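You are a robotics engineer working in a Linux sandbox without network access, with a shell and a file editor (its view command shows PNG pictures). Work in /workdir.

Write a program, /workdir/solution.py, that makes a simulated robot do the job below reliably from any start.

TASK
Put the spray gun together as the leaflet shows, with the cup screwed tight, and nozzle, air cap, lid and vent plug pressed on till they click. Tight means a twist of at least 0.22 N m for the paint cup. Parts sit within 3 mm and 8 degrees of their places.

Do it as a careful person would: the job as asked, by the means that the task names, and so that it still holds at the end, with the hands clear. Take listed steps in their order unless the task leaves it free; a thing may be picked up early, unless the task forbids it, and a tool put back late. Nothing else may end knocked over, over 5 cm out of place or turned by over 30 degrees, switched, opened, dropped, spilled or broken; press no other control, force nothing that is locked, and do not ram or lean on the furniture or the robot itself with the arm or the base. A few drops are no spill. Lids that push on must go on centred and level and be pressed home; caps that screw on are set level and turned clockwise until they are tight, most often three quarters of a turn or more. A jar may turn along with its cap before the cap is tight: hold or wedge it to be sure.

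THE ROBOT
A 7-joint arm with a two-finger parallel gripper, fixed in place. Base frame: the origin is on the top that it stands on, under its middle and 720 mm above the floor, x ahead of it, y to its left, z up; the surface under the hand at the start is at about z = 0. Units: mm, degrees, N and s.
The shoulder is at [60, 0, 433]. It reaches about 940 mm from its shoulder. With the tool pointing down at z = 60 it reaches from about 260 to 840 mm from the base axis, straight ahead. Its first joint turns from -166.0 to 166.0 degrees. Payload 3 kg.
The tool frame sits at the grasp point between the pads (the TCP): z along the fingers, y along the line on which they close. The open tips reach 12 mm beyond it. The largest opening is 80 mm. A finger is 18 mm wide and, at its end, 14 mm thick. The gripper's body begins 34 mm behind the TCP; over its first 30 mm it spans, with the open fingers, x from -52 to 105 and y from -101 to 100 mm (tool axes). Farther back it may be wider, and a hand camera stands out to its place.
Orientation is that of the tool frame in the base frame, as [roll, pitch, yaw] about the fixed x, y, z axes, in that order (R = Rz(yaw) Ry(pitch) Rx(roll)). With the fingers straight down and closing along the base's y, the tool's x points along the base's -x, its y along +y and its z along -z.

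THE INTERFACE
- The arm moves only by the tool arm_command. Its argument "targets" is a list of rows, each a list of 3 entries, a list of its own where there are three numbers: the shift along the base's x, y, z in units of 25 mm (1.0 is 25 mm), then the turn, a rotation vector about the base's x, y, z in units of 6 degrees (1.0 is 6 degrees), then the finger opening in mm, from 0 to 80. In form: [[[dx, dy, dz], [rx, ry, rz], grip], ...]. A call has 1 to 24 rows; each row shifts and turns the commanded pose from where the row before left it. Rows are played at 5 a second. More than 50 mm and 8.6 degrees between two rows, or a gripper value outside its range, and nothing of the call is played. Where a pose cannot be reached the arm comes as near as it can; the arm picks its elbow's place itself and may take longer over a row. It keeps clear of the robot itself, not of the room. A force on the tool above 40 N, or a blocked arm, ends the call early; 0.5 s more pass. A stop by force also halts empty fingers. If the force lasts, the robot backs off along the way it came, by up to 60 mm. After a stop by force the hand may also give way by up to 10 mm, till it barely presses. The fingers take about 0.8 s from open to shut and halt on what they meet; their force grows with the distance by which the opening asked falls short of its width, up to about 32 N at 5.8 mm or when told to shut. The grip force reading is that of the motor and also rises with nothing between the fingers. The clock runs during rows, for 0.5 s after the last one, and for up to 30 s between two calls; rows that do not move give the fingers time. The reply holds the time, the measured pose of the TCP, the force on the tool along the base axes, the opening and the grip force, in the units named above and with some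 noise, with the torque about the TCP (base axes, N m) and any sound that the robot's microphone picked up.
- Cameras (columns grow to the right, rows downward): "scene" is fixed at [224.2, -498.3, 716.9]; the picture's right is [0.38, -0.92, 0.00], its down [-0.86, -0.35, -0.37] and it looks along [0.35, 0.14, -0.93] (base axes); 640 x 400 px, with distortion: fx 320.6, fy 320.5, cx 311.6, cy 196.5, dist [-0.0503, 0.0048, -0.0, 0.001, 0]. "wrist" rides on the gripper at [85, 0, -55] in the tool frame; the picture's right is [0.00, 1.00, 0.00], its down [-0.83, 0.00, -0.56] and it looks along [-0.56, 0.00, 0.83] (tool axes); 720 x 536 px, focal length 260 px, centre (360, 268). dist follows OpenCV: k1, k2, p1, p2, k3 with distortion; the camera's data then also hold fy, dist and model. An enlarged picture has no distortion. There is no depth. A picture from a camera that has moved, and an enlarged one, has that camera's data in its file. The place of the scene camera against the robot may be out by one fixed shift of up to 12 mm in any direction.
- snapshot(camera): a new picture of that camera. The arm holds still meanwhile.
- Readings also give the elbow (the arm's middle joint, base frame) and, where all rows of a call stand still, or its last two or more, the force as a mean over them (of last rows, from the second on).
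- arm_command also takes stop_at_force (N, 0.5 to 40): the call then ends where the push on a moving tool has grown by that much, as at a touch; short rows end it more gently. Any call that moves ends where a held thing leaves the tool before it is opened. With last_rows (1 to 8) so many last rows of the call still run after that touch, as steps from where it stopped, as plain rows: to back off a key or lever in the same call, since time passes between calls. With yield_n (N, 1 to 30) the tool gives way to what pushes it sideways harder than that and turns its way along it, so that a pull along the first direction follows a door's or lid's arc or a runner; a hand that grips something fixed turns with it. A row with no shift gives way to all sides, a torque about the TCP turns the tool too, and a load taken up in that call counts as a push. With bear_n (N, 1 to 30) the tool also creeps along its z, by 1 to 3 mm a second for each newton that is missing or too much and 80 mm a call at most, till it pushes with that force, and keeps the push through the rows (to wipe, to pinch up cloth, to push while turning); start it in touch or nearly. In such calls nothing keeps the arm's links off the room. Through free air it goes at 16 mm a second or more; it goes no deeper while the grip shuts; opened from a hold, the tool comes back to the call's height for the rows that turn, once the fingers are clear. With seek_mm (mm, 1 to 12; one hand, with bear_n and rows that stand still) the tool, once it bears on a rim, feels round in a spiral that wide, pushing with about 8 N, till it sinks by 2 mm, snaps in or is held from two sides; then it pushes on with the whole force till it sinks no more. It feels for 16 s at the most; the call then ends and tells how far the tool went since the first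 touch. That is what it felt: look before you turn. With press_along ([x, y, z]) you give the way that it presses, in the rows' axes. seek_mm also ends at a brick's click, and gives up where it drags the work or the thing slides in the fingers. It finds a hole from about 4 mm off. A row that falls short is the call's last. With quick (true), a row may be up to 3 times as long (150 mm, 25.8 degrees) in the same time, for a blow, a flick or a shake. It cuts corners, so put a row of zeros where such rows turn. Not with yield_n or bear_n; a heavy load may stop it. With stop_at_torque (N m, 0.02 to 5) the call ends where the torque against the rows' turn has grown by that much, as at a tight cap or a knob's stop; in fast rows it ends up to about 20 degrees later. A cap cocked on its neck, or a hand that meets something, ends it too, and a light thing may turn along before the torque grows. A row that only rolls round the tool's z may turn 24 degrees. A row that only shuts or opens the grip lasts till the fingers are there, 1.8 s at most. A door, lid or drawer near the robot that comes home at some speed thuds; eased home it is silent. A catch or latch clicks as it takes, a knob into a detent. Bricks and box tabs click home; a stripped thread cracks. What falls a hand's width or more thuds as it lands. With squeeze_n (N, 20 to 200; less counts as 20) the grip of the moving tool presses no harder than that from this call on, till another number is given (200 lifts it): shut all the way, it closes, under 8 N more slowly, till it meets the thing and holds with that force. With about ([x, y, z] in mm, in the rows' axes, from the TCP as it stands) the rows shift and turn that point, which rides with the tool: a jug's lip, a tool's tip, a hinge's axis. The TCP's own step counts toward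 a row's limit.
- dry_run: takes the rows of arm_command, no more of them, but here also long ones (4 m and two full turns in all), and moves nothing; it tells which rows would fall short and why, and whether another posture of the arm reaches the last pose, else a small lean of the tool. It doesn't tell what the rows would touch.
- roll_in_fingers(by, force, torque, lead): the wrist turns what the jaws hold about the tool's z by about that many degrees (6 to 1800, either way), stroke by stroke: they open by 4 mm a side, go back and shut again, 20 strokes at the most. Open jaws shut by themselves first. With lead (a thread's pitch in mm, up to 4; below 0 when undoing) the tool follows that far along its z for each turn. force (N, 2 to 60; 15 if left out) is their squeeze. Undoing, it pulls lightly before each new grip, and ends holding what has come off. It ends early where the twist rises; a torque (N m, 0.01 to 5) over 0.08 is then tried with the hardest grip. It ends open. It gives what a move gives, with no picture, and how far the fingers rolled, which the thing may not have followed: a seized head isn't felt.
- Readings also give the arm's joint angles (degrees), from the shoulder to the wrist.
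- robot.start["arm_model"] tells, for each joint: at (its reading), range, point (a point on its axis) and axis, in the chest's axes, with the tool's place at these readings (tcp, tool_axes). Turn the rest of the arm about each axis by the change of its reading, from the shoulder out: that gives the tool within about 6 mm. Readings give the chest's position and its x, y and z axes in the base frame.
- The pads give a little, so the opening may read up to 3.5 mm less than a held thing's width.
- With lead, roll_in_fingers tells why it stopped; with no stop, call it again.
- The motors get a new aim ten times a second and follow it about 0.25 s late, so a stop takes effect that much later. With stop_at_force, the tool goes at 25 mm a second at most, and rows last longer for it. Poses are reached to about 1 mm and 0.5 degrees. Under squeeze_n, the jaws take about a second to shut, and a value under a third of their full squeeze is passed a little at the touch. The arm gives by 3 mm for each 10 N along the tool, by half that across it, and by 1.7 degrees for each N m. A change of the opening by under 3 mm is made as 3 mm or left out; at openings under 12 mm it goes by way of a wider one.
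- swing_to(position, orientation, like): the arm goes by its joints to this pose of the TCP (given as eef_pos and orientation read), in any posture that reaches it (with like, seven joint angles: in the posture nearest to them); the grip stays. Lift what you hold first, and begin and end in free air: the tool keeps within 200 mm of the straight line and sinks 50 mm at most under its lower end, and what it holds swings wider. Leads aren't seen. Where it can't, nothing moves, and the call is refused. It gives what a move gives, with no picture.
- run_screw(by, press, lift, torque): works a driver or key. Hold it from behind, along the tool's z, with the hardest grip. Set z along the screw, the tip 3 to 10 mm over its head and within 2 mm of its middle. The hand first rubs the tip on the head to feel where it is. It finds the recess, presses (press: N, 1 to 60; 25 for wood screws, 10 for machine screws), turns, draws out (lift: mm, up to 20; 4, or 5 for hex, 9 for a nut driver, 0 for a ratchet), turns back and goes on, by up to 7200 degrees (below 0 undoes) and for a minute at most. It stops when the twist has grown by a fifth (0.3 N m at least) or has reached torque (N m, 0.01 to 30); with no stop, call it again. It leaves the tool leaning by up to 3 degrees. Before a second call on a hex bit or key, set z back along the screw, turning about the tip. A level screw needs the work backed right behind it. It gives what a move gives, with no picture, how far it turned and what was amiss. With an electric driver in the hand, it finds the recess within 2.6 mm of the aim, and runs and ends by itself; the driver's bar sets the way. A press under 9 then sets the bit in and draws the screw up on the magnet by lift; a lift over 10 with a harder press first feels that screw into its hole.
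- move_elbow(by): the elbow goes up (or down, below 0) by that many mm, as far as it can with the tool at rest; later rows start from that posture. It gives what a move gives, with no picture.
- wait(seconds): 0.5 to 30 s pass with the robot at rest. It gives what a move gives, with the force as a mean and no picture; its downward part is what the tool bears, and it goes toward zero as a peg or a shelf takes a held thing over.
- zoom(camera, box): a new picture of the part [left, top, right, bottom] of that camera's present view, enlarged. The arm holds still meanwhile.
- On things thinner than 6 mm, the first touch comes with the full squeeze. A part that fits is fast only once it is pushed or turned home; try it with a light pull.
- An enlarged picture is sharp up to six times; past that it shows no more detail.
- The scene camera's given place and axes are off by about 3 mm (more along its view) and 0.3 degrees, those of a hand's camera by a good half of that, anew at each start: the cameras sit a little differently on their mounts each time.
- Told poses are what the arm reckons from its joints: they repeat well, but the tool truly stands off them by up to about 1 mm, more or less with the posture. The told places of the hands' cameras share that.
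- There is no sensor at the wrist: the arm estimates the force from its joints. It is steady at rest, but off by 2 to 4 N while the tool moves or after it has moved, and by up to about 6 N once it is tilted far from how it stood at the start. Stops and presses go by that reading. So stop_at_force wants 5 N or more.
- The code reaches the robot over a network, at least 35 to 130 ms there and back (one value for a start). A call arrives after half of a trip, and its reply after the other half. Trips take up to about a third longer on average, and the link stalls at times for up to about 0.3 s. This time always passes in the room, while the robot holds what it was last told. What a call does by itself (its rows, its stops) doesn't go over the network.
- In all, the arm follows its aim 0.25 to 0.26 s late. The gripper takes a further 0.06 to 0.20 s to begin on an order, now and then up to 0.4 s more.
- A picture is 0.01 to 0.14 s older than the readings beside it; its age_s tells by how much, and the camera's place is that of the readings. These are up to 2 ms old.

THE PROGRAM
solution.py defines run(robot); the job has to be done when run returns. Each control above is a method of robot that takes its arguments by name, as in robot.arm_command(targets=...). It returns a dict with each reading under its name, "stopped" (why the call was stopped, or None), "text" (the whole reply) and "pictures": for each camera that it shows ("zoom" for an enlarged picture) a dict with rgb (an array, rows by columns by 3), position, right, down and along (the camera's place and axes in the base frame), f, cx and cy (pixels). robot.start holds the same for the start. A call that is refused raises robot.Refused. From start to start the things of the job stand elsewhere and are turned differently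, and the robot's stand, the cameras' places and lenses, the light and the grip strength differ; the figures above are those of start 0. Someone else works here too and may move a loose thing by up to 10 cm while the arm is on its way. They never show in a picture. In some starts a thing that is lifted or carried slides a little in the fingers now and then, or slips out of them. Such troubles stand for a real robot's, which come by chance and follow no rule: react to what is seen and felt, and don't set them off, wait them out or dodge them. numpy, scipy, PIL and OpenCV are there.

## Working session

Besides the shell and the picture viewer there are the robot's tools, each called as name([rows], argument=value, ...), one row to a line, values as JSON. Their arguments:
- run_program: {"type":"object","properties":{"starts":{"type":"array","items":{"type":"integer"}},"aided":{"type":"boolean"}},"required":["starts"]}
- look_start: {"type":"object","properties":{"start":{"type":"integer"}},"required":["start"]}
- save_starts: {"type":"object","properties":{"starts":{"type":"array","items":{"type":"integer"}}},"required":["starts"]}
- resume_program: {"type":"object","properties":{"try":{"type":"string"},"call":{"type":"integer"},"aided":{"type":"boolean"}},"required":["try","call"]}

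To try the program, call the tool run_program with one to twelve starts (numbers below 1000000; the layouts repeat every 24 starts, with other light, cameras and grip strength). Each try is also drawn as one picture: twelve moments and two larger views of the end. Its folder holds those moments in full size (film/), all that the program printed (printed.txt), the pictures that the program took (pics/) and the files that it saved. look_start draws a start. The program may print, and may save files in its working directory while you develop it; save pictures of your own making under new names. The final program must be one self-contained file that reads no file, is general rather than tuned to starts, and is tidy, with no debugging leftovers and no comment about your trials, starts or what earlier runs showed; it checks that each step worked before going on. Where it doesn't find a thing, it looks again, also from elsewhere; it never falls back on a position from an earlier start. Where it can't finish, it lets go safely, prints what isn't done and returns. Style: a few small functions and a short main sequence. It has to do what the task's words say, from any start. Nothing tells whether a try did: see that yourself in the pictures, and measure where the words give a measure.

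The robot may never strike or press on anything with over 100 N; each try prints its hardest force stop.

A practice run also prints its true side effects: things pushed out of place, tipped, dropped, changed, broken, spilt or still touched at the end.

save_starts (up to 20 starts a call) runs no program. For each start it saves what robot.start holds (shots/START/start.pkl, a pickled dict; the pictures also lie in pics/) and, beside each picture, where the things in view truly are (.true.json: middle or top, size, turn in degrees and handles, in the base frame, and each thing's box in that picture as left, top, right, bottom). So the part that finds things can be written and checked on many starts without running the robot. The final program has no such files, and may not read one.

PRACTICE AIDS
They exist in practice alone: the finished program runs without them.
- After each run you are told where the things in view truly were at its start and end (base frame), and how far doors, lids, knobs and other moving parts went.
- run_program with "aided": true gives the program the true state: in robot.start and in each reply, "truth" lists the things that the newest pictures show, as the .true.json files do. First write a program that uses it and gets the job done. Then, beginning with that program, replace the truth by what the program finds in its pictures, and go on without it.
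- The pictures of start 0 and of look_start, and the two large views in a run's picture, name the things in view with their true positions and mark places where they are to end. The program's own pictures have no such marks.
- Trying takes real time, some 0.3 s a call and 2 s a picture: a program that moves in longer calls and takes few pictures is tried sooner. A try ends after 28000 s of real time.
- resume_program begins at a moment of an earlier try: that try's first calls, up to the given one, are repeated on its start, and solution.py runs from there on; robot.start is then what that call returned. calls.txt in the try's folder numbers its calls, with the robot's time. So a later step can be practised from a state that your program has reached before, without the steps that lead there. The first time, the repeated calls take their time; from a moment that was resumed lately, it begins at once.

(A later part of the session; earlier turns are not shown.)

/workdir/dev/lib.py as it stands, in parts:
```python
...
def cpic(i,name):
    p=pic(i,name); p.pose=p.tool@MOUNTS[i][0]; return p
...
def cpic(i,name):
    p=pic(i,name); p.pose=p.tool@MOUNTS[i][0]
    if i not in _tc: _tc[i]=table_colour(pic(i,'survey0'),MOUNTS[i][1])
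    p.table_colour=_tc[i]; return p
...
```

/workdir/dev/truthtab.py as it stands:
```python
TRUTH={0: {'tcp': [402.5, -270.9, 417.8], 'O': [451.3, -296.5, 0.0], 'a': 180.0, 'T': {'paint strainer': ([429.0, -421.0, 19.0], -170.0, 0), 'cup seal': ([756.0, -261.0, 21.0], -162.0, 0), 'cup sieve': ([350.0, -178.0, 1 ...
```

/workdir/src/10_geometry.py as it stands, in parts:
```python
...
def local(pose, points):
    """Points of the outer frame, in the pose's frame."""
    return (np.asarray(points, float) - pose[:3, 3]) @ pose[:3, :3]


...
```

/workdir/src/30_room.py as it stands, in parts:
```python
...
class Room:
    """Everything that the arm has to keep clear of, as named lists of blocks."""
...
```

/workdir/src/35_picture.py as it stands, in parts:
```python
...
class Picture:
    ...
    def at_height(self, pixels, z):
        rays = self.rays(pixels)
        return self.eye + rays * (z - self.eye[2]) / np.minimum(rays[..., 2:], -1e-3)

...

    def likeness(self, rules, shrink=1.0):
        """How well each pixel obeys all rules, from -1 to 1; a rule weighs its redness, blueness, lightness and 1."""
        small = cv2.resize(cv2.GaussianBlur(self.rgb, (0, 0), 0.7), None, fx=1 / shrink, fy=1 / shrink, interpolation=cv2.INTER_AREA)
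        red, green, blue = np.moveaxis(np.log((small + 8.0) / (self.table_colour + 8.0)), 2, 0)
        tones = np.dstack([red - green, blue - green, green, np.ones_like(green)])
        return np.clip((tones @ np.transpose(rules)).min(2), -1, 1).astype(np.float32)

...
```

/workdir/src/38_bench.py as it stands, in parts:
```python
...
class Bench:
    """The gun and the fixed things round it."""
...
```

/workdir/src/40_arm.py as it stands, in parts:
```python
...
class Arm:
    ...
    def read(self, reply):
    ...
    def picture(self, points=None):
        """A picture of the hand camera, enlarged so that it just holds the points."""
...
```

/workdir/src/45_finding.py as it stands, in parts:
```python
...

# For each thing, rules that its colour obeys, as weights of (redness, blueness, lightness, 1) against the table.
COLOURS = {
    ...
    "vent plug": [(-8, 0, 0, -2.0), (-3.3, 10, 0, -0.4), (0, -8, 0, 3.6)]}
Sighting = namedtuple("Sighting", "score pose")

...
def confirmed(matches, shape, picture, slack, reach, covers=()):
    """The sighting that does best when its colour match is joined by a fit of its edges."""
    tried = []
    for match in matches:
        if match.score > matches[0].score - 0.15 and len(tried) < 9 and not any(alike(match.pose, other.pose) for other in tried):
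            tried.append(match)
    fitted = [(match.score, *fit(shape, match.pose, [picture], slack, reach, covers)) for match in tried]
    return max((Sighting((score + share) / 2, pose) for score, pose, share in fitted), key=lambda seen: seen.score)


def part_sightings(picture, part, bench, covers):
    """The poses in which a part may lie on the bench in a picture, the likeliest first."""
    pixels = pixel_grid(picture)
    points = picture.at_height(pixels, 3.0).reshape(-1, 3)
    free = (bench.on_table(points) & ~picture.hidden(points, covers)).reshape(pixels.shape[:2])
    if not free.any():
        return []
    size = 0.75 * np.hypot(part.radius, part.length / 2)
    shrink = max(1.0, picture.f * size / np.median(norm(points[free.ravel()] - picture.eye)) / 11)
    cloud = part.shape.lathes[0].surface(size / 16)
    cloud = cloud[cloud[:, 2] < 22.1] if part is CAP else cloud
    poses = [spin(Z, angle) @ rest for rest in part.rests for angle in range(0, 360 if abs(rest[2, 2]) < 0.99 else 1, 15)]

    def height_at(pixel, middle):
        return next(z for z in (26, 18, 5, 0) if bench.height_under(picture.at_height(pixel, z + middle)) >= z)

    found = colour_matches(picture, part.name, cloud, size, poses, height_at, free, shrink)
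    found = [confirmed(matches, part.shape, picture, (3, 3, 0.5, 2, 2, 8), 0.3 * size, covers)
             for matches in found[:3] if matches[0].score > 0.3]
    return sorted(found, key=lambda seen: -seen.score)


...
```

View /workdir/tmp/a.png

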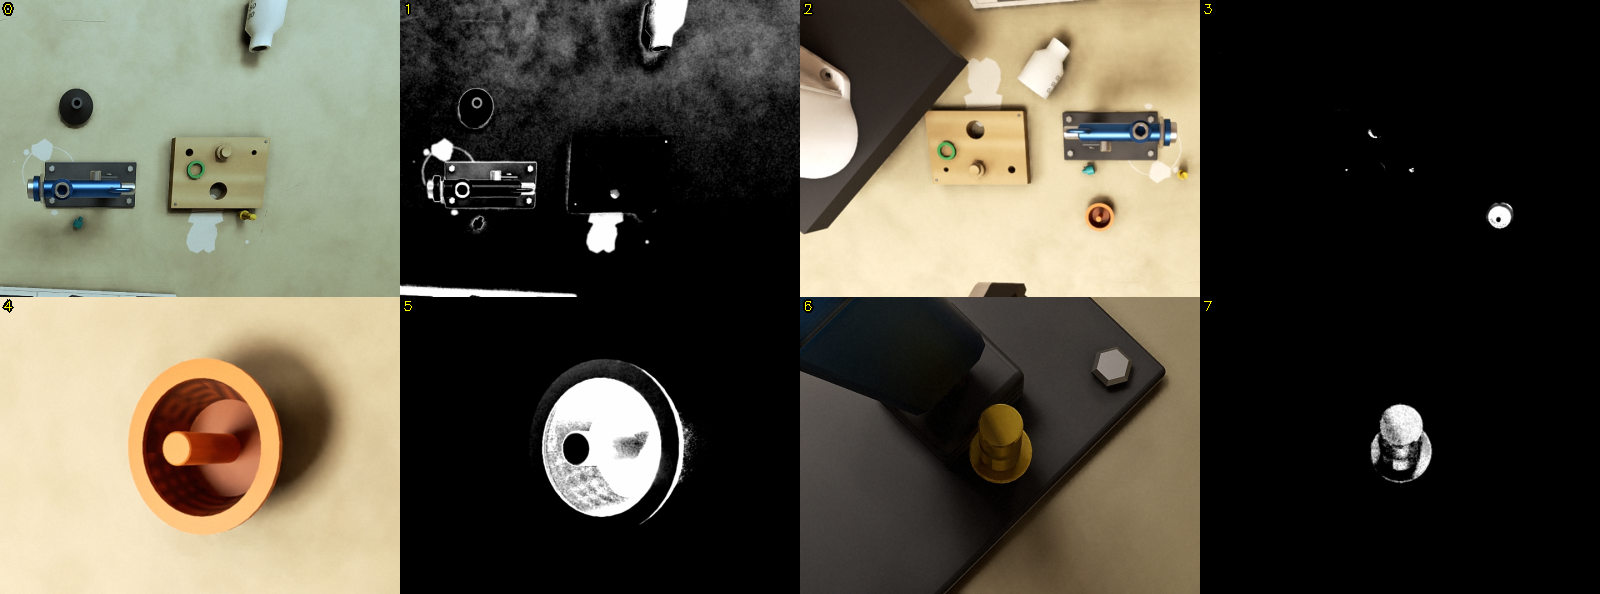

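```bash
cd /workdir; export OMP_NUM_THREADS=1 OPENBLAS_NUM_THREADS=1
python3 - <<'E'
s=open('/workdir/src/45_finding.py').read()
a=s.index("# For each thing, rules"); b=s.index("Sighting = namedtuple")
s=s[:a]+'''# The shades of each thing. A shade obeys rules that weigh (redness, blueness, lightness, 1) against the table.
COLOURS = {
    "gun": [[(-3, 3, 0, -2.2), (0, 6, 0, -2.2)]],
    "leaflet": [[(0, 16, -2.5, -1.2), (0, 0, 4, 3.6)]],
    "nozzle": [[(0, -8, 1.8, -3.0), (-16, -8, 0, -0.2), (7, 1.8, 0, 1.0)]],
    "air cap": [[(4, 2, 0, -3.2)]],
    "strainer": [[(0, -6, 0, -2.4), (-9, -3, 0, -0.6), (6, 0, 0, 1.2)]],
    "seal": [[(-8, 0, 0, -1.6), (3.3, -10, 0, 0.6)]],
    "cup": [[(0, 18, -3.5, -1.3), (0, 0, 3, 2.7), (6, 0, 0, 2.0)]],
    "sieve": [[(10, 5, 0, -1.6), (-4, 0, 0, 6.0)], [(0, -12, 3.5, -2.8), (12, 2.5, 0, -0.8)]],
    "lid": [[(0, 9, -2, -1.6), (0, 0, -4, -2.2), (5, 0, 0, 1.7), (-5, 0, 0, 2.2)]],
    "vent plug": [[(-8, 0, 0, -2.0), (-3.3, 10, 0, -0.4), (0, -8, 0, 3.6)]]}
'''+s[b:]
s=s.replace("points = picture.at_height(pixels, 3.0)","points = picture.at_height(pixels, 35.0)")
s=s.replace('Sighting = namedtuple("Sighting", "score pose")','Sighting = namedtuple("Sighting", "score pose share", defaults=[0.0])').replace("Sighting((score + share) / 2, pose)","Sighting((score + 2 * share) / 3, pose, share)")
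open('/workdir/src/45_finding.py','w').write(s)
s=open('/workdir/src/35_picture.py').read()
s=s.replace("def likeness(self, rules, shrink=1.0)","def likeness(self, shades, shrink=1.0)").replace("How well each pixel obeys all rules, from -1 to 1; a rule weighs its redness, blueness, lightness and 1.","How well each pixel obeys the rules of one of the shades, from -1 to 1.")
s=s.replace("np.clip((tones @ np.transpose(rules)).min(2), -1, 1)","np.max([(tones @ np.transpose(rules)).min(2) for rules in shades], 0).clip(-1, 1)")
open('/workdir/src/35_picture.py','w').write(s)
E
python3 tmp/t3.py s $(seq 0 23) > tmp/o1 2>&1 & python3 tmp/t3.py c $(seq 0 23) > tmp/o2 2>&1; wait; cat tmp/o1 tmp/o2 | cut -c1-400
cat > tmp/v1.py <<'E'
exec(open('/workdir/dev/lib.py').read())
for i in range(24):
    G=MOUNTS[i][1]; c,_,t=TRUTH[i]['T']['cup seal']; print(i,local(G,c).round(),t,end='; ')
for i in (1,15,18):
    G=MOUNTS[i][1]; bench=Bench(Room((0,0,2000)),G); print([(round(s.score,2),local(G,s.pose[:3,3]),s.pose[2,2].round(2)) for s in part_sightings(cpic(i,'seal1'),SEAL,bench,[])])
E
python3 tmp/v1.py
```

```text
nozzle true [0.6  0.63 0.68] false [0.41 0.46 0.52] t 0.4 []
cap true [0.66 0.68 0.71] false [0. 0. 0.] t 0.2 []
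strainer true [0.   0.54 0.64] false [0. 0. 0.] t 0.1 [(6, '01', 0.55, 0, 0.0), (10, '01', 0.54, 0, 0.0), (17, '00', 0.0, 0, 0.0), (17, '01', 0.0, 0, 0.0), (18, '00', 0.55, 1, 0.0), (18, '01', 0.51, 1, 0.0), (20, '00', 0.53, 2, 0.0)]
seal true [0.   0.2  0.78] false [0. 0. 0.] t 0.1 [(1, '00', 0.0, 0, 0.0), (15, '00', 0.0, 0, 0.0), (18, '00', 0.0, 0, 0.0)]
cup true [0.   0.69 0.73] false [0.36 0.47 0.49] t 0.9 [(4, '00', 0.0, 0, 0.4)]
sieve true [0.57 0.75 0.84] false [0.   0.41 0.45] t 0.5 [(14, '01', 0.57, 152, 0.0)]
lid true [0.68 0.75 0.78] false [0.31 0.33 0.34] t 0.8 []
plug true [0.6  0.73 0.79] false [0. 0. 0.] t 0.2 []
nozzle true [0.69 0.71 0.76] false [0. 0. 0.] t 0.3 []
cap true [0.   0.57 0.75] false [0. 0. 0.] t 0.3 [(8, 'p1', 0.51, 1, 0.0), (9, 'p1', 0.0, 0, 0.0), (15, 'p1', 0.41, 8, 0.0), (23, 'p1', 0.52, 3, 0.0)]
strainer true [0.68 0.72 0.79] false [0. 0. 0.] t 0.2 []
seal true [0.  0.  0.8] false [0. 0. 0.] t 0.2 [(1, 'l0', 0.0, 0, 0.0), (1, 'l1', 0.0, 0, 0.0), (15, 'l0', 0.0, 0, 0.0), (15, 'l1', 0.0, 0, 0.0), (18, 'l0', 0.0, 0, 0.0), (18, 'l1', 0.0, 0, 0.0)]
cup true [0.37 0.63 0.7 ] false [0.   0.34 0.47] t 0.5 [(5, 'p1', 0.37, 23, 0.0), (12, 'p1', 0.45, 3, 0.42), (21, 'p1', 0.44, 4, 0.0)]
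sieve true [0.77 0.82 0.87] false [0. 0. 0.] t 0.5 []
lid true [0.75 0.78 0.82] false [0.   0.08 0.39] t 0.3 []
plug true [0.73 0.8  0.84] false [0. 0. 0.] t 0.2 []
0 [-305.  -37.   21.] 0; 1 [-317.  -55.   22.] 0; 2 [-269.  -55.   28.] 0; 3 [-221.  -36.   20.] 0; 4 [-227.  -25.   20.] 0; 5 [-271.  -55.   29.] 0; 6 [-224.  -61.   21.] 0; 7 [-248.  -55.   24.] 19; 8 [-272.  -54.   30.] 0; 9 [-225.  -55.   21.] 0; 10 [-308.  -45.   21.] 0; 11 [-308.  -17.   21.] 0; 12 [-227.  -52.   20.] 0; 13 [-270.  -54.   29.] 0; 14 [-319.  -25.   21.] 0; 15 [-310.  -51.   22.] 0; 16 [-269.  -54.   28.] 0; 17 [-309.  -42.   20.] 0; 18 [-316.   -2.   22.] 0; 19 [-269.  -55.   28.] 0; 20 [-309.  -45.   21.] 0; 21 [-316.  -57.   21.] 0; 22 [-307.  -45.   21.] 0; 23 [-271.  -55.   30.] 0; [(np.float64(0.58), array([-319.58,  -46.29,    5.8 ]), np.float64(1.0)), (np.float64(0.51), array([-319.58,  -46.29,    5.8 ]), np.float64(1.0))]
[(np.float64(0.57), array([-306.55,  -56.03,    5.96]), np.float64(1.0))]
[(np.float64(0.54), array([-316.98,    4.82,    5.87]), np.float64(1.0)), (np.float64(0.5), array([-316.98,    4.82,    5.87]), np.float64(1.0))]
```

```bash
cd /workdir; ls; wc -l src/*.py; cat dev/build.sh; cat src/10_geometry.py src/20_kinematics.py
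```

```text
data
dev
pics
runs
shots
solution.py
src
start0
tmp
   86 src/10_geometry.py
  119 src/20_kinematics.py
  143 src/30_room.py
   76 src/35_picture.py
  127 src/36_shapes.py
   29 src/37_models.py
   45 src/38_bench.py
  103 src/39_parts.py
  124 src/40_arm.py
  137 src/45_finding.py
   93 src/50_planning.py
 1082 total
#!/bin/bash
cd /workdir; cat src/*.py "$@" > solution.py
"""Put the spray gun together: nozzle, air cap, strainer, seal, cup, sieve, lid, vent plug.

Units are mm, N and degrees (joint angles in radians). A pose is a 4 x 4 matrix.
"""
from collections import namedtuple
from copy import copy
from functools import cached_property

import cv2
import numpy as np
from scipy.spatial import ConvexHull
from scipy.spatial.transform import Rotation

X, Y, Z = np.eye(3)


class Trouble(Exception):
    """A step did not go as planned."""


# ---------------------------------------------------------------- geometry

def norm(v):
    return np.linalg.norm(v, axis=-1)


def unit(v):
    v = np.asarray(v, float)
    return v / np.maximum(norm(v), 1e-9)[..., None]


def heading(degrees):
    return np.array([np.cos(np.radians(degrees)), np.sin(np.radians(degrees)), 0.0])


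def angle_between(a, b):
    return np.degrees(np.arccos(np.clip((unit(a) * unit(b)).sum(-1), -1, 1)))


def shift(offset):
    pose = np.eye(4)
    pose[:3, 3] = offset
    return pose


def spin(axis, degrees):
    pose = np.eye(4)
    pose[:3, :3] = Rotation.from_rotvec(np.multiply(axis, degrees), degrees=True).as_matrix()
    return pose


def frame(origin, z, x=None):
    """The pose at origin with this z axis, and its x axis as near to x as can be."""
    z = unit(z)
    if x is None or norm(np.cross(z, x)) < 1e-6:
        x = X if abs(z[0]) < 0.9 else Y
    y = unit(np.cross(z, x))
    pose = shift(origin)
    pose[:3, :3] = np.column_stack([np.cross(y, z), y, z])
    return pose


def inverse(pose):
    return np.linalg.inv(pose)


def carry(pose, points):
    """Points given in the pose's frame, in the outer frame."""
    return np.asarray(points, float) @ pose[:3, :3].T + pose[:3, 3]


def local(pose, points):
    """Points of the outer frame, in the pose's frame."""
    return (np.asarray(points, float) - pose[:3, 3]) @ pose[:3, :3]


def difference(start, end):
    """The shift and the rotation vector (degrees) that lead from one pose to the other."""
    turn = Rotation.from_matrix(end[:3, :3] @ start[:3, :3].T).as_rotvec(degrees=True)
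    return end[:3, 3] - start[:3, 3], turn


def grid(*values):
    return np.stack(np.meshgrid(*values, indexing="ij"), -1).reshape(-1, len(values)).astype(float)


# ---------------------------------------------------------------- the arm's kinematics and shape

SHOULDER = np.array([60.0, 0.0, 433.0])
UPPER_ARM = np.array([82.5, 0.0, 316.0])
FOREARM = np.array([-82.5, 0.0, 384.0])
WRIST_TO_TCP = np.array([-88.0, 0.0, 207.0])
JOINT_AXES = (2, 1, 2, 1, 2, 1, 2)
JOINT_RANGE = np.radians([[-164, 164], [-99, 99], [-164, 164], [6, 174], [-164, 164], [-33, 179], [-209, 119]])

# Balls (x, y, z, radius) that fill each link, in that link's frame.
LINK_BALLS = [np.array(balls, float) for balls in (
    [(0, 0, -190, 60), (0, 0, -130, 58), (0, -30, -60, 58), (0, -70, 0, 58), (0, 0, 0, 58)],
    [(0, 70, 0, 58), (0, 35, 60, 58), (0, 0, 120, 58), (0, 0, 180, 58)],
    [(0, 0, 235, 58), (45, 30, 280, 55), (82, 55, 316, 55)],
    [(0, 0, 0, 55), (0, -55, 0, 55), (-40, -30, 40, 55), (-82, 0, 75, 58), (-82, 0, 120, 58)],
    [(0, 0, -230, 58), (0, 35, -190, 50), (0, 70, -150, 40), (0, 85, -110, 36), (0, 90, -70, 36),
     (0, 85, -30, 42), (0, 80, 0, 50), (0, 35, 0, 52)],
    [(0, 0, 0, 54), (-45, 0, 0, 52), (-52, 0, -38, 48), (-90, 0, -45, 52), (-88, 0, -10, 50), (-88, 0, 25, 50)])]
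HAND_BALLS = np.vstack([
    grid([-16, 0, 16], np.linspace(-96, 96, 15), [-39], [8]),
    grid([0], np.linspace(-80, 80, 7), [-58, -84], [27]),
    grid([-47], [-14, 0, 14], [-50], [8]), grid([-40], [-8, 8], [-58, -72], [17]),
    [(91, 0, -62, 25), (65, 0, -78, 11), (45, 0, -86, 11), (0, 0, -135, 54), (0, -55, -127, 30),
     (0, -78, -122, 24), (0, 70, -118, 16), (0, 92, -105, 16)]])
FINGER_BALLS = np.vstack([
    grid([-9, -3, 3, 9], [0, 7, 14], [12], [0]), grid([-9, 9], [0, 14], [6, 0, -7], [0]),
    grid([-3, 3], [7], [5, -3], [6]), grid([-4, 4], [15], [-14], [7]), grid([-4, 4], [20], [-26], [8])])
LINK_MARGIN = 8.0


def twist(frames, axis, angle):
    """Rotation matrices, turned about one of their own axes."""
    i, j = (axis + 1) % 3, (axis + 2) % 3
    cos, sin = np.cos(angle)[:, None], np.sin(angle)[:, None]
    out = frames.copy()
    out[..., i] = cos * frames[..., i] + sin * frames[..., j]
    out[..., j] = cos * frames[..., j] - sin * frames[..., i]
    return out


def link_frames(postures):
    """Axes and origins of the seven links for an array of postures; the last is the tool."""
    axes, frames = [], np.tile(np.eye(3), (len(postures), 1, 1))
    for axis, angle in zip(JOINT_AXES, postures.T):
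        frames = twist(frames, axis, angle)
        axes.append(frames)
    shoulder = np.tile(SHOULDER, (len(postures), 1))
    elbow = shoulder + axes[2] @ UPPER_ARM
    wrist = elbow + axes[3] @ FOREARM
    return axes, [shoulder, shoulder, shoulder, elbow, wrist, wrist, wrist + axes[5] @ WRIST_TO_TCP]


def postures_for(pose):
    """The postures that reach a tool pose, sampled over the last joint."""
    q7 = np.radians(np.arange(-205.0, 118.0, 4.0))
    sixth = twist(np.tile(pose[:3, :3], (len(q7), 1, 1)), 2, -q7)
    reach = pose[:3, 3] - sixth @ WRIST_TO_TCP - SHOULDER
    a, b = norm(UPPER_ARM), norm(FOREARM)
    seen = np.einsum("nij,ni->nj", sixth, reach)
    with np.errstate(invalid="ignore"):
        q4 = np.radians(angle_between(UPPER_ARM, FOREARM)) + np.arccos((norm(reach) ** 2 - a * a - b * b) / (2 * a * b))
        across = UPPER_ARM[0] * np.cos(q4) - UPPER_ARM[2] * np.sin(q4) + FOREARM[0]
        along = UPPER_ARM[0] * np.sin(q4) + UPPER_ARM[2] * np.cos(q4) + FOREARM[2]
        roll = np.arcsin(-seen[:, 1] / across)
    found = []
    for q5 in (roll, np.pi - roll):
        q6 = np.arctan2(across * np.cos(q5), along) - np.arctan2(seen[:, 0], seen[:, 2])
        third = twist(twist(twist(sixth, 1, -q6), 2, -q5), 1, -q4)
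        for side in (1, -1):
            q1 = np.arctan2(side * third[:, 1, 2], side * third[:, 0, 2])
            q2 = side * np.arccos(np.clip(third[:, 2, 2], -1, 1))
            q3 = np.arctan2(side * third[:, 2, 1], -side * third[:, 2, 0])
            found.append(np.column_stack([q1, q2, q3, q4, q5, q6, q7]))
    found = np.vstack(found)
    middle = JOINT_RANGE.mean(1)
    found = (found[np.isfinite(found).all(1)] - middle + np.pi) % (2 * np.pi) - np.pi + middle
    return found[joint_room(found) > 0]


def joint_room(postures):
    """How far the nearest joint limit is, in degrees."""
    return np.degrees(np.minimum(postures - JOINT_RANGE[:, 0], JOINT_RANGE[:, 1] - postures).min(-1))


def follow(postures, pose):
    """Move the postures as little as possible to a tool pose nearby; tells which of them got there."""
    for _ in range(6):
        axes, origins = link_frames(postures)
        hinges = [frames[:, :, axis] for frames, axis in zip(axes, JOINT_AXES)]
        jacobian = np.stack([np.hstack([np.cross(hinge, origins[6] - origin), 200 * hinge])
                             for hinge, origin in zip(hinges, origins)], -1)
        turn = Rotation.from_matrix(pose[:3, :3] @ axes[6].transpose(0, 2, 1)).as_rotvec()
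        error = np.hstack([pose[:3, 3] - origins[6], 200 * turn])
        normal = jacobian @ jacobian.transpose(0, 2, 1) + 30 * np.eye(6)
        step = (jacobian.transpose(0, 2, 1) @ np.linalg.solve(normal, error[..., None]))[..., 0]
        postures = postures + step / np.maximum(1, np.abs(step).max(1, keepdims=True) / 0.3)
    return postures, norm(error) < 1.0


def hand_balls(opening):
    """The hand and both fingers as balls in the tool frame."""
    finger = FINGER_BALLS + [0, opening / 2, 0, 0]
    return np.vstack([HAND_BALLS, finger, finger * [1, -1, 1, 1]])


def link_balls(postures, tool_balls):
    """For each link, the centres (postures, balls, 3) and the radii of its balls."""
    return [(np.einsum("nij,kj->nki", frames, balls[:, :3]) + origin[:, None], balls[:, 3])
            for frames, origin, balls in zip(*link_frames(postures), LINK_BALLS + [tool_balls])]


def strain(postures):
    """A cost that favours postures with the elbow up, a straight wrist and room at the limits."""
    room = np.degrees(np.minimum(postures - JOINT_RANGE[:, 0], JOINT_RANGE[:, 1] - postures))
    cramped = (np.maximum(0, 1 - room / [25, 15, 25, 12, 25, 20, 25]) ** 2).sum(1)
    stretched = np.maximum(0, 1 - (np.degrees(postures[:, 3]) - 27) / 25) ** 2
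    return 3 * cramped + 3 * stretched + 0.25 * postures[:, 2] ** 2 + 0.2 * postures[:, 4] ** 2
```

```bash
cd /workdir; cat src/30_room.py src/35_picture.py src/36_shapes.py
```

```text
# ---------------------------------------------------------------- obstacles and paths

Block = namedtuple("Block", "pose half round")


def box(pose, low, high):
    low, high = np.array(low, float), np.array(high, float)
    return Block(pose @ shift((low + high) / 2), (high - low) / 2, False)


def rod(pose, start, end, radius):
    start, end = np.array(start, float), np.array(end, float)
    return Block(pose @ frame((start + end) / 2, end - start), np.array([radius, radius, norm(end - start) / 2]), True)


def block_distance(block, points):
    p = np.abs(local(block.pose, points))
    if block.round:
        over = np.column_stack([np.hypot(p[:, 0], p[:, 1]), p[:, 2]]) - block.half[1:]
    else:
        over = p - block.half
    return norm(np.maximum(over, 0)) + np.minimum(over.max(1), 0)


def gap_to(blocks, centres, radii, far=40.0):
    """For each set of balls (sets, balls, 3), its clearance from the blocks, up to far."""
    points, radii = centres.reshape(-1, 3), np.tile(radii, len(centres))
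    low, high = (points - radii[:, None] - far).T.copy(), (points + radii[:, None] + far).T.copy()
    gaps = np.full(len(points), far)
    for block in blocks:
        middle, extent = block.pose[:3, 3], np.abs(block.pose[:3, :3]) @ block.half
        near = np.flatnonzero(low[2] < middle[2] + extent[2])
        for k in range(3):
            near = near[(low[k, near] < middle[k] + extent[k]) & (high[k, near] > middle[k] - extent[k])]
        if len(near):
            gaps[near] = np.minimum(gaps[near], block_distance(block, points[near]) - radii[near])
    return gaps.reshape(len(centres), -1).min(1)


BASE = np.eye(4)
STAND = [box(BASE, (-198, -130, 72), (149, 219, 101)), rod(BASE, (10, 0, 0), (10, 0, 75), 115),
         rod(BASE, (-160, 172, 100), (-160, 172, 1300), 28), rod(BASE, (-160, 172, 100), (-160, 172, 116), 46),
         rod(BASE, (60, 0, 100), (60, 0, 240), 72), box(BASE, (-98, -92, 100), (70, 92, 200))]


class Room:
    """Everything that the arm has to keep clear of, as named lists of blocks."""

    def __init__(self, scene_camera):
        self.things = {"stand": STAND, "table": [box(BASE, (-2000, -2000, -200), (2000, 2000, 0))],
                       "scene camera": [box(shift(scene_camera), (-45, -45, -35), (45, 45, 400))]}
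        self.random = np.random.default_rng(0)

    def blocks(self, without=()):
        return [block for name, blocks in self.things.items() if name not in without for block in blocks]

    def tool_gap(self, poses, balls, without=()):
        """The clearance of balls that ride on the tool, for an array of tool poses."""
        centres = np.einsum("nij,kj->nki", poses[:, :3, :3], balls[:, :3]) + poses[:, None, :3, 3]
        return gap_to(self.blocks(without), centres, balls[:, 3], far=15.0)

    def arm_gap(self, postures, tool_balls, with_tool=True):
        """The clearance of the arm from the room and from itself, for an array of postures."""
        links = link_balls(postures, tool_balls)

        def joined(*which):
            return np.concatenate([links[k][0] for k in which], 1), np.concatenate([links[k][1] for k in which])

        def apart(one, other):
            return (norm(one[0][:, :, None] - other[0][:, None]) - one[1][:, None] - other[1]).min((1, 2))

        big = tool_balls[:, 3] > 10
        hand = links[6][0][:, big], links[6][1][big]
        gaps = [gap_to(self.blocks(), *joined(2, 3, 4, 5)) - LINK_MARGIN,
                apart(joined(4, 5), joined(0, 1)), apart(hand, joined(0, 1, 2, 3)) - 5,
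                apart(hand, (links[4][0][:, :4], links[4][1][:4])) + 10]
        if with_tool:
            gaps.append(gap_to(self.blocks(), *links[6]))
        return np.min(gaps, 0)

    def route(self, start, goal, tool_balls):
        """Postures between which the arm can swing freely from start to goal, or None."""
        at_ends = self.arm_gap(np.array([start, goal]), tool_balls)

        def free(a, b):
            steps = np.linspace(a, b, int(np.degrees(np.abs(b - a).max()) / 1.5) + 2)
            from_ends = np.degrees(np.abs(steps[:, None] - [start, goal]).max(2))
            needed = np.minimum(18.0, (at_ends - 1.5 + 0.5 * from_ends).min(1))
            return all((self.arm_gap(steps[k], tool_balls) >= needed[k]).all()
                       for k in (slice(2, None, 5), slice(None)) if len(steps[k]))

        path = [start, goal] if free(start, goal) else self.grow_trees(start, goal, free)
        if path is None:
            return None
        short = [0]
        while short[-1] < len(path) - 1:
            here = short[-1]
            short.append(next(k for k in range(len(path) - 1, here, -1) if k == here + 1 or free(path[here], path[k])))
        return [path[k] for k in short]

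    def grow_trees(self, start, goal, free):
        """Grow a tree of postures from each end until the two meet."""
        trees = [[[start]], [[goal]]]
        for count in range(1, 700):
            own, other = trees[count % 2], trees[1 - count % 2]
            aim = start + self.random.random() * (goal - start) + self.random.normal(0, 0.35 + count / 500, 7)
            aim = np.clip(aim, JOINT_RANGE[:, 0] + 0.08, JOINT_RANGE[:, 1] - 0.08)
            branch = min(own, key=lambda b: norm(b[-1] - aim))
            new = branch[-1] + unit(aim - branch[-1]) * min(norm(aim - branch[-1]), self.random.uniform(0.2, 0.9))
            if not free(branch[-1], new):
                continue
            own.append(branch + [new])
            for meeting in sorted(other, key=lambda b: norm(b[-1] - new))[:2]:
                if free(new, meeting[-1]):
                    path = own[-1] + meeting[::-1]
                    return path if count % 2 == 0 else path[::-1]
        return None

    def postures_along(self, poses, tool_balls):
        """Postures at the first pose from which straight moves lead through the other poses, and their costs."""
        first = postures = postures_for(poses[0])
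        costs = strain(first)
        for k, pose in enumerate(poses):
            if not len(postures):
                break
            moved, there = follow(postures, pose) if k else (postures, True)
            gaps = self.arm_gap(moved, tool_balls, with_tool=False)
            good = there & (joint_room(moved) > 2.5) & (gaps > 0) & (np.abs(moved - postures).max(1) < 0.8)
            costs = np.maximum(costs, strain(moved) + np.maximum(0, 1 - gaps / 20))
            first, postures, costs = first[good], moved[good], costs[good]
        return first, costs


def gentle_legs(start, goal):
    """Split a swing so that the tool stays near the straight line of each leg."""
    tool = link_frames(np.linspace(start, goal, 13))[1][6]
    straight = np.linspace(tool[0], tool[-1], 13)
    if norm(tool - straight).max() < 110 and tool[:, 2].min() > straight[:, 2].min() - 25:
        return [goal]
    middle = (start + goal) / 2
    return gentle_legs(start, middle) + gentle_legs(middle, goal)


# ---------------------------------------------------------------- pictures

TABLE_COLOUR = np.array([192.0, 176.0, 136.0])


def hand_blocks(tool, opening):
    """The parts of the hand that its camera sees."""
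    blocks = [box(tool, (-22, -105, -100), (22, 105, -33))]
    for side in (BASE, spin(Z, 180)):
        finger = tool @ side @ shift((0, opening / 2, 0))
        blocks += [box(finger, (-9.4, -0.3, -7.6), (9.4, 15.5, 12.4)),
                   box(finger @ shift((0, 9, -7)) @ spin(X, 25), (-11.5, -1, -40), (11.5, 11, 4))]
    return blocks


class Picture:
    """A picture without distortion, and the camera that took it."""

    def __init__(self, shot):
        self.rgb, self.f, self.centre = np.ascontiguousarray(shot["rgb"]), shot["f"], np.array([shot["cx"], shot["cy"]])
        self.pose = frame(shot["position"], shot["along"], np.array(shot["right"]))
        self.tool, self.opening, self.table_colour = None, 0.0, TABLE_COLOUR
        if "dist" in shot:
            lens = np.array([[self.f, 0, shot["cx"]], [0, self.f, shot["cy"]], [0, 0, 1]])
            self.rgb = cv2.undistort(self.rgb, lens, np.array(shot["dist"], float))

    @property
    def eye(self):
        return self.pose[:3, 3]

    def project(self, points):
        seen = local(self.pose, points)
        return self.f * seen[..., :2] / np.maximum(seen[..., 2:], 1.0) + self.centre

    def rays(self, pixels):
        flat = (np.asarray(pixels, float) - self.centre) / self.f
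        return unit(np.concatenate([flat, np.ones_like(flat[..., :1])], -1) @ self.pose[:3, :3].T)

    def at_height(self, pixels, z):
        rays = self.rays(pixels)
        return self.eye + rays * (z - self.eye[2]) / np.minimum(rays[..., 2:], -1e-3)

    @cached_property
    def smooth(self):
        return cv2.GaussianBlur(16 * np.sqrt(self.rgb.astype(np.float32) + 4), (0, 0), 1.0)

    def likeness(self, shades, shrink=1.0):
        """How well each pixel obeys the rules of one of the shades, from -1 to 1."""
        small = cv2.resize(cv2.GaussianBlur(self.rgb, (0, 0), 0.7), None, fx=1 / shrink, fy=1 / shrink, interpolation=cv2.INTER_AREA)
        red, green, blue = np.moveaxis(np.log((small + 8.0) / (self.table_colour + 8.0)), 2, 0)
        tones = np.dstack([red - green, blue - green, green, np.ones_like(green)])
        return np.max([(tones @ np.transpose(rules)).min(2) for rules in shades], 0).clip(-1, 1).astype(np.float32)

    def seen_from(self, pose):
        """The same picture, with its camera given in the frame of this pose."""
        other = copy(self)
        other.pose, other.tool = inverse(pose) @ self.pose, inverse(pose) @ self.tool
        return other

    def hidden(self, points, covers=()):
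        """Which points lie behind the robot's own hand or behind one of the blocks."""
        hidden = np.zeros(len(points), bool)
        if self.tool is not None:
            covers = list(covers) + hand_blocks(self.tool, self.opening)
        for block in covers:
            start, ends = local(block.pose, self.eye), local(block.pose, points)
            with np.errstate(divide="ignore", invalid="ignore"):
                times = (np.array([-block.half, block.half])[:, None] - start) / (ends - start)
            enter, leave = times.min(0).max(1), times.max(0).min(1)
            hidden |= (enter < leave) & (leave > 0) & (enter < 1)
        return hidden

    def holds(self, pixels, border=2):
        return ((pixels > border) & (pixels < np.array(self.rgb.shape[1::-1]) - 1 - border)).all(-1)


# ---------------------------------------------------------------- shapes, and fitting them to pictures

class Lathe:
    """A solid of revolution about the z axis of its pose, given by the (radius, height) corners of its outline."""

    CELL = 0.1

    def __init__(self, outline, pose=BASE):
        self.outline, self.pose = np.array(outline, float), pose
        self.low = self.outline[:, 1].min() - 1
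        corners = (self.outline - [0, self.low]) / self.CELL
        self.section = np.zeros(corners.max(0).astype(int)[::-1] + 10, np.uint8)
        cv2.fillPoly(self.section, [corners.round().astype(np.int32)], 1)
        self.section = cv2.erode(self.section, np.ones((5, 5), np.uint8)) > 0

    def contains(self, points):
        p = local(self.pose, points)
        rows = np.clip((p[..., 2] - self.low) / self.CELL, 0, self.section.shape[0] - 1).astype(int)
        columns = np.minimum(np.hypot(p[..., 0], p[..., 1]) / self.CELL, self.section.shape[1] - 1).astype(int)
        return self.section[rows, columns]

    def surface(self, spacing):
        """Points all over it."""
        rings = np.vstack([np.linspace(a, b, int(norm(b - a) / spacing) + 2) for a, b in zip(self.outline, self.outline[1:])])
        angles = [np.linspace(0, 2 * np.pi, int(2 * np.pi * radius / spacing) + 2) for radius, _ in rings]
        return carry(self.pose, np.vstack([np.column_stack([radius * np.cos(a), radius * np.sin(a), 0 * a + height])
                                           for (radius, height), a in zip(rings, angles)]))

    def edges(self, eye):
        """Points on the circles at the corners and on the limbs seen from the eye, and their tangents."""
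        x, y, z = local(self.pose, eye)
        points, tangents = [], []
        for radius, height in self.outline[self.outline[:, 0] > 0]:
            angles = np.linspace(0, 2 * np.pi, 12 + 4 * int(radius / 1.3), endpoint=False)
            points.append(np.column_stack([radius * np.cos(angles), radius * np.sin(angles), 0 * angles + height]))
            tangents.append(np.column_stack([-np.sin(angles), np.cos(angles), 0 * angles]))
        for (r0, h0), (r1, h1) in zip(self.outline, self.outline[1:]):
            cosine = (r0 + (r1 - r0) * (z - h0) / (h1 - h0)) / np.hypot(x, y) if h1 - h0 > 1.7 else 1
            if abs(cosine) < 1:
                for angle in np.arctan2(y, x) + np.array([-1, 1]) * np.arccos(cosine):
                    ends = np.array([[r * np.cos(angle), r * np.sin(angle), h] for r, h in ((r0, h0), (r1, h1))])
                    points.append(np.linspace(*ends, int((h1 - h0) / 1.3) + 2)[1:-1])
                    tangents.append(np.tile(unit(ends[1] - ends[0]), (len(points[-1]), 1)))
        return carry(self.pose, np.vstack(points)), np.vstack(tangents) @ self.pose[:3, :3].T


class Shape:
    """A rigid thing: lathes and straight edges that can be seen, and blocks that only hide them."""

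    def __init__(self, lathes=(), lines=(), blocks=()):
        self.lathes, self.lines, self.blocks = lathes, np.array(lines, float), blocks

    def contains(self, points):
        inside = np.zeros(points.shape[:-1], bool)
        for lathe in self.lathes:
            inside |= lathe.contains(points)
        for block in self.blocks:
            inside |= block_distance(block, points.reshape(-1, 3)).reshape(inside.shape) < 0
        return inside

    def edges(self, eye):
        """The points and tangents of the edges that the eye can see."""
        found = [lathe.edges(eye) for lathe in self.lathes]
        found += [(np.linspace(a, b, 10), np.tile(unit(b - a), (10, 1))) for a, b in self.lines]
        points, tangents = (np.vstack(column) for column in zip(*found))
        sight = points[:, None] + unit(eye - points)[:, None] * np.cumsum(np.linspace(0.3, 3.0, 60))[:, None]
        seen = ~self.contains(sight).any(1)
        return points[seen], tangents[seen]


def edge_evidence(picture, shape, pose, reach, covers):
    """Look across each visible edge of the shape for steps in colour, up to reach mm away.

    Gives how each edge point moves across its edge with the pose, and the offsets (mm) and strengths of the steps.
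    """
    points, tangents = shape.edges(local(pose, picture.eye))
    points, tangents = carry(pose, points), tangents @ pose[:3, :3].T
    pixels = picture.project(points)
    run = picture.project(points + 0.1 * tangents) - pixels
    scale = picture.f / norm(points - picture.eye)
    keep = picture.holds(pixels, 4) & (norm(run) > 0.03 * scale) & ~picture.hidden(points, covers)
    points, pixels, run, scale = points[keep], pixels[keep], unit(run[keep]), scale[keep]
    if not len(points):
        return np.zeros((0, 6)), np.zeros((0, 3)), np.zeros((0, 3)), scale
    across = run[:, ::-1] * [1, -1]
    half = int(reach * scale.mean()) + 4
    spots = (pixels[:, None, None] + np.arange(-half, half + 1)[:, None, None] * across[:, None, None]
             + np.linspace(-1, 1, 5)[:, None] * np.clip(0.4 * scale, 1, 3)[:, None, None, None] * run[:, None, None])
    spots = spots.reshape(len(points), -1, 2).astype(np.float32)
    colours = cv2.remap(picture.smooth, spots, None, cv2.INTER_LINEAR, borderMode=cv2.BORDER_REPLICATE)
    colours = colours.reshape(len(points), -1, 5, 3).mean(2)
    steps = norm(colours[:, 2:] - colours[:, :-2])
    before, here, after = steps[:, :-2], steps[:, 1:-1], steps[:, 2:]
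    peaks = np.where((here > before) & (here >= after), here, 0)
    offsets = np.arange(2 - half, half - 1) + 0.5 * (after - before) / np.maximum(2 * here - before - after, 1e-6)
    best = np.argsort(-peaks, axis=1)[:, :3]
    offsets, peaks = np.take_along_axis(offsets, best, 1), np.take_along_axis(peaks, best, 1)
    slopes = np.column_stack([((picture.project(points + 0.1 * axis) - pixels) * across).sum(1) for axis in (X, Y, Z)])
    slopes /= 0.1 * scale[:, None]
    slopes = np.hstack([slopes, np.radians(np.cross(points - pose[:3, 3], slopes))])
    return slopes, offsets / scale[:, None], peaks ** 2 / (peaks ** 2 + 8.0 ** 2), scale


def fit(shape, guess, pictures, slack, reach=3.0, covers=()):
    """The pose near the guess at which the shape's edges lie on those in the pictures, and the share that do.

    slack is how far the guess may be off: along the base's x, y, z in mm, then about them in degrees.
    """
    pose, prior, share = guess, np.diag(1 / np.square(np.array(slack, float))), 0.0
    for width in reach * np.array([1, 0.6, 0.35, 0.2, 0.1]):
        evidence = [edge_evidence(picture, shape, pose, max(1.5 * width, 0.8), covers) for picture in pictures]
        slopes, offsets, strengths, scales = (np.concatenate(column) for column in zip(*evidence))
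        if len(slopes) < 12:
            return pose, 0.0
        sigma = np.maximum(0.5 * width, np.hypot(0.12, 0.6 / scales))[:, None]
        gone, step = np.concatenate(difference(guess, pose)), np.zeros(6)
        for _ in range(5):
            votes = strengths * np.exp(-0.5 * ((offsets - (slopes @ step)[:, None]) / sigma) ** 2)
            weights = votes / (votes.sum(1, keepdims=True) + 0.15) / sigma ** 2 / 10
            step = np.linalg.solve(slopes.T * weights.sum(1) @ slopes + prior,
                                   slopes.T @ (weights * offsets).sum(1) - prior @ gone)
        pose = shift(pose[:3, 3] + step[:3]) @ spin(step[3:], 1) @ shift(-pose[:3, 3]) @ pose
        misses = (offsets - (slopes @ step)[:, None]) / np.hypot(0.25, 0.8 / scales)[:, None]
        share = (strengths * np.exp(-0.5 * misses ** 2)).max(1).mean()
    return pose, share
```

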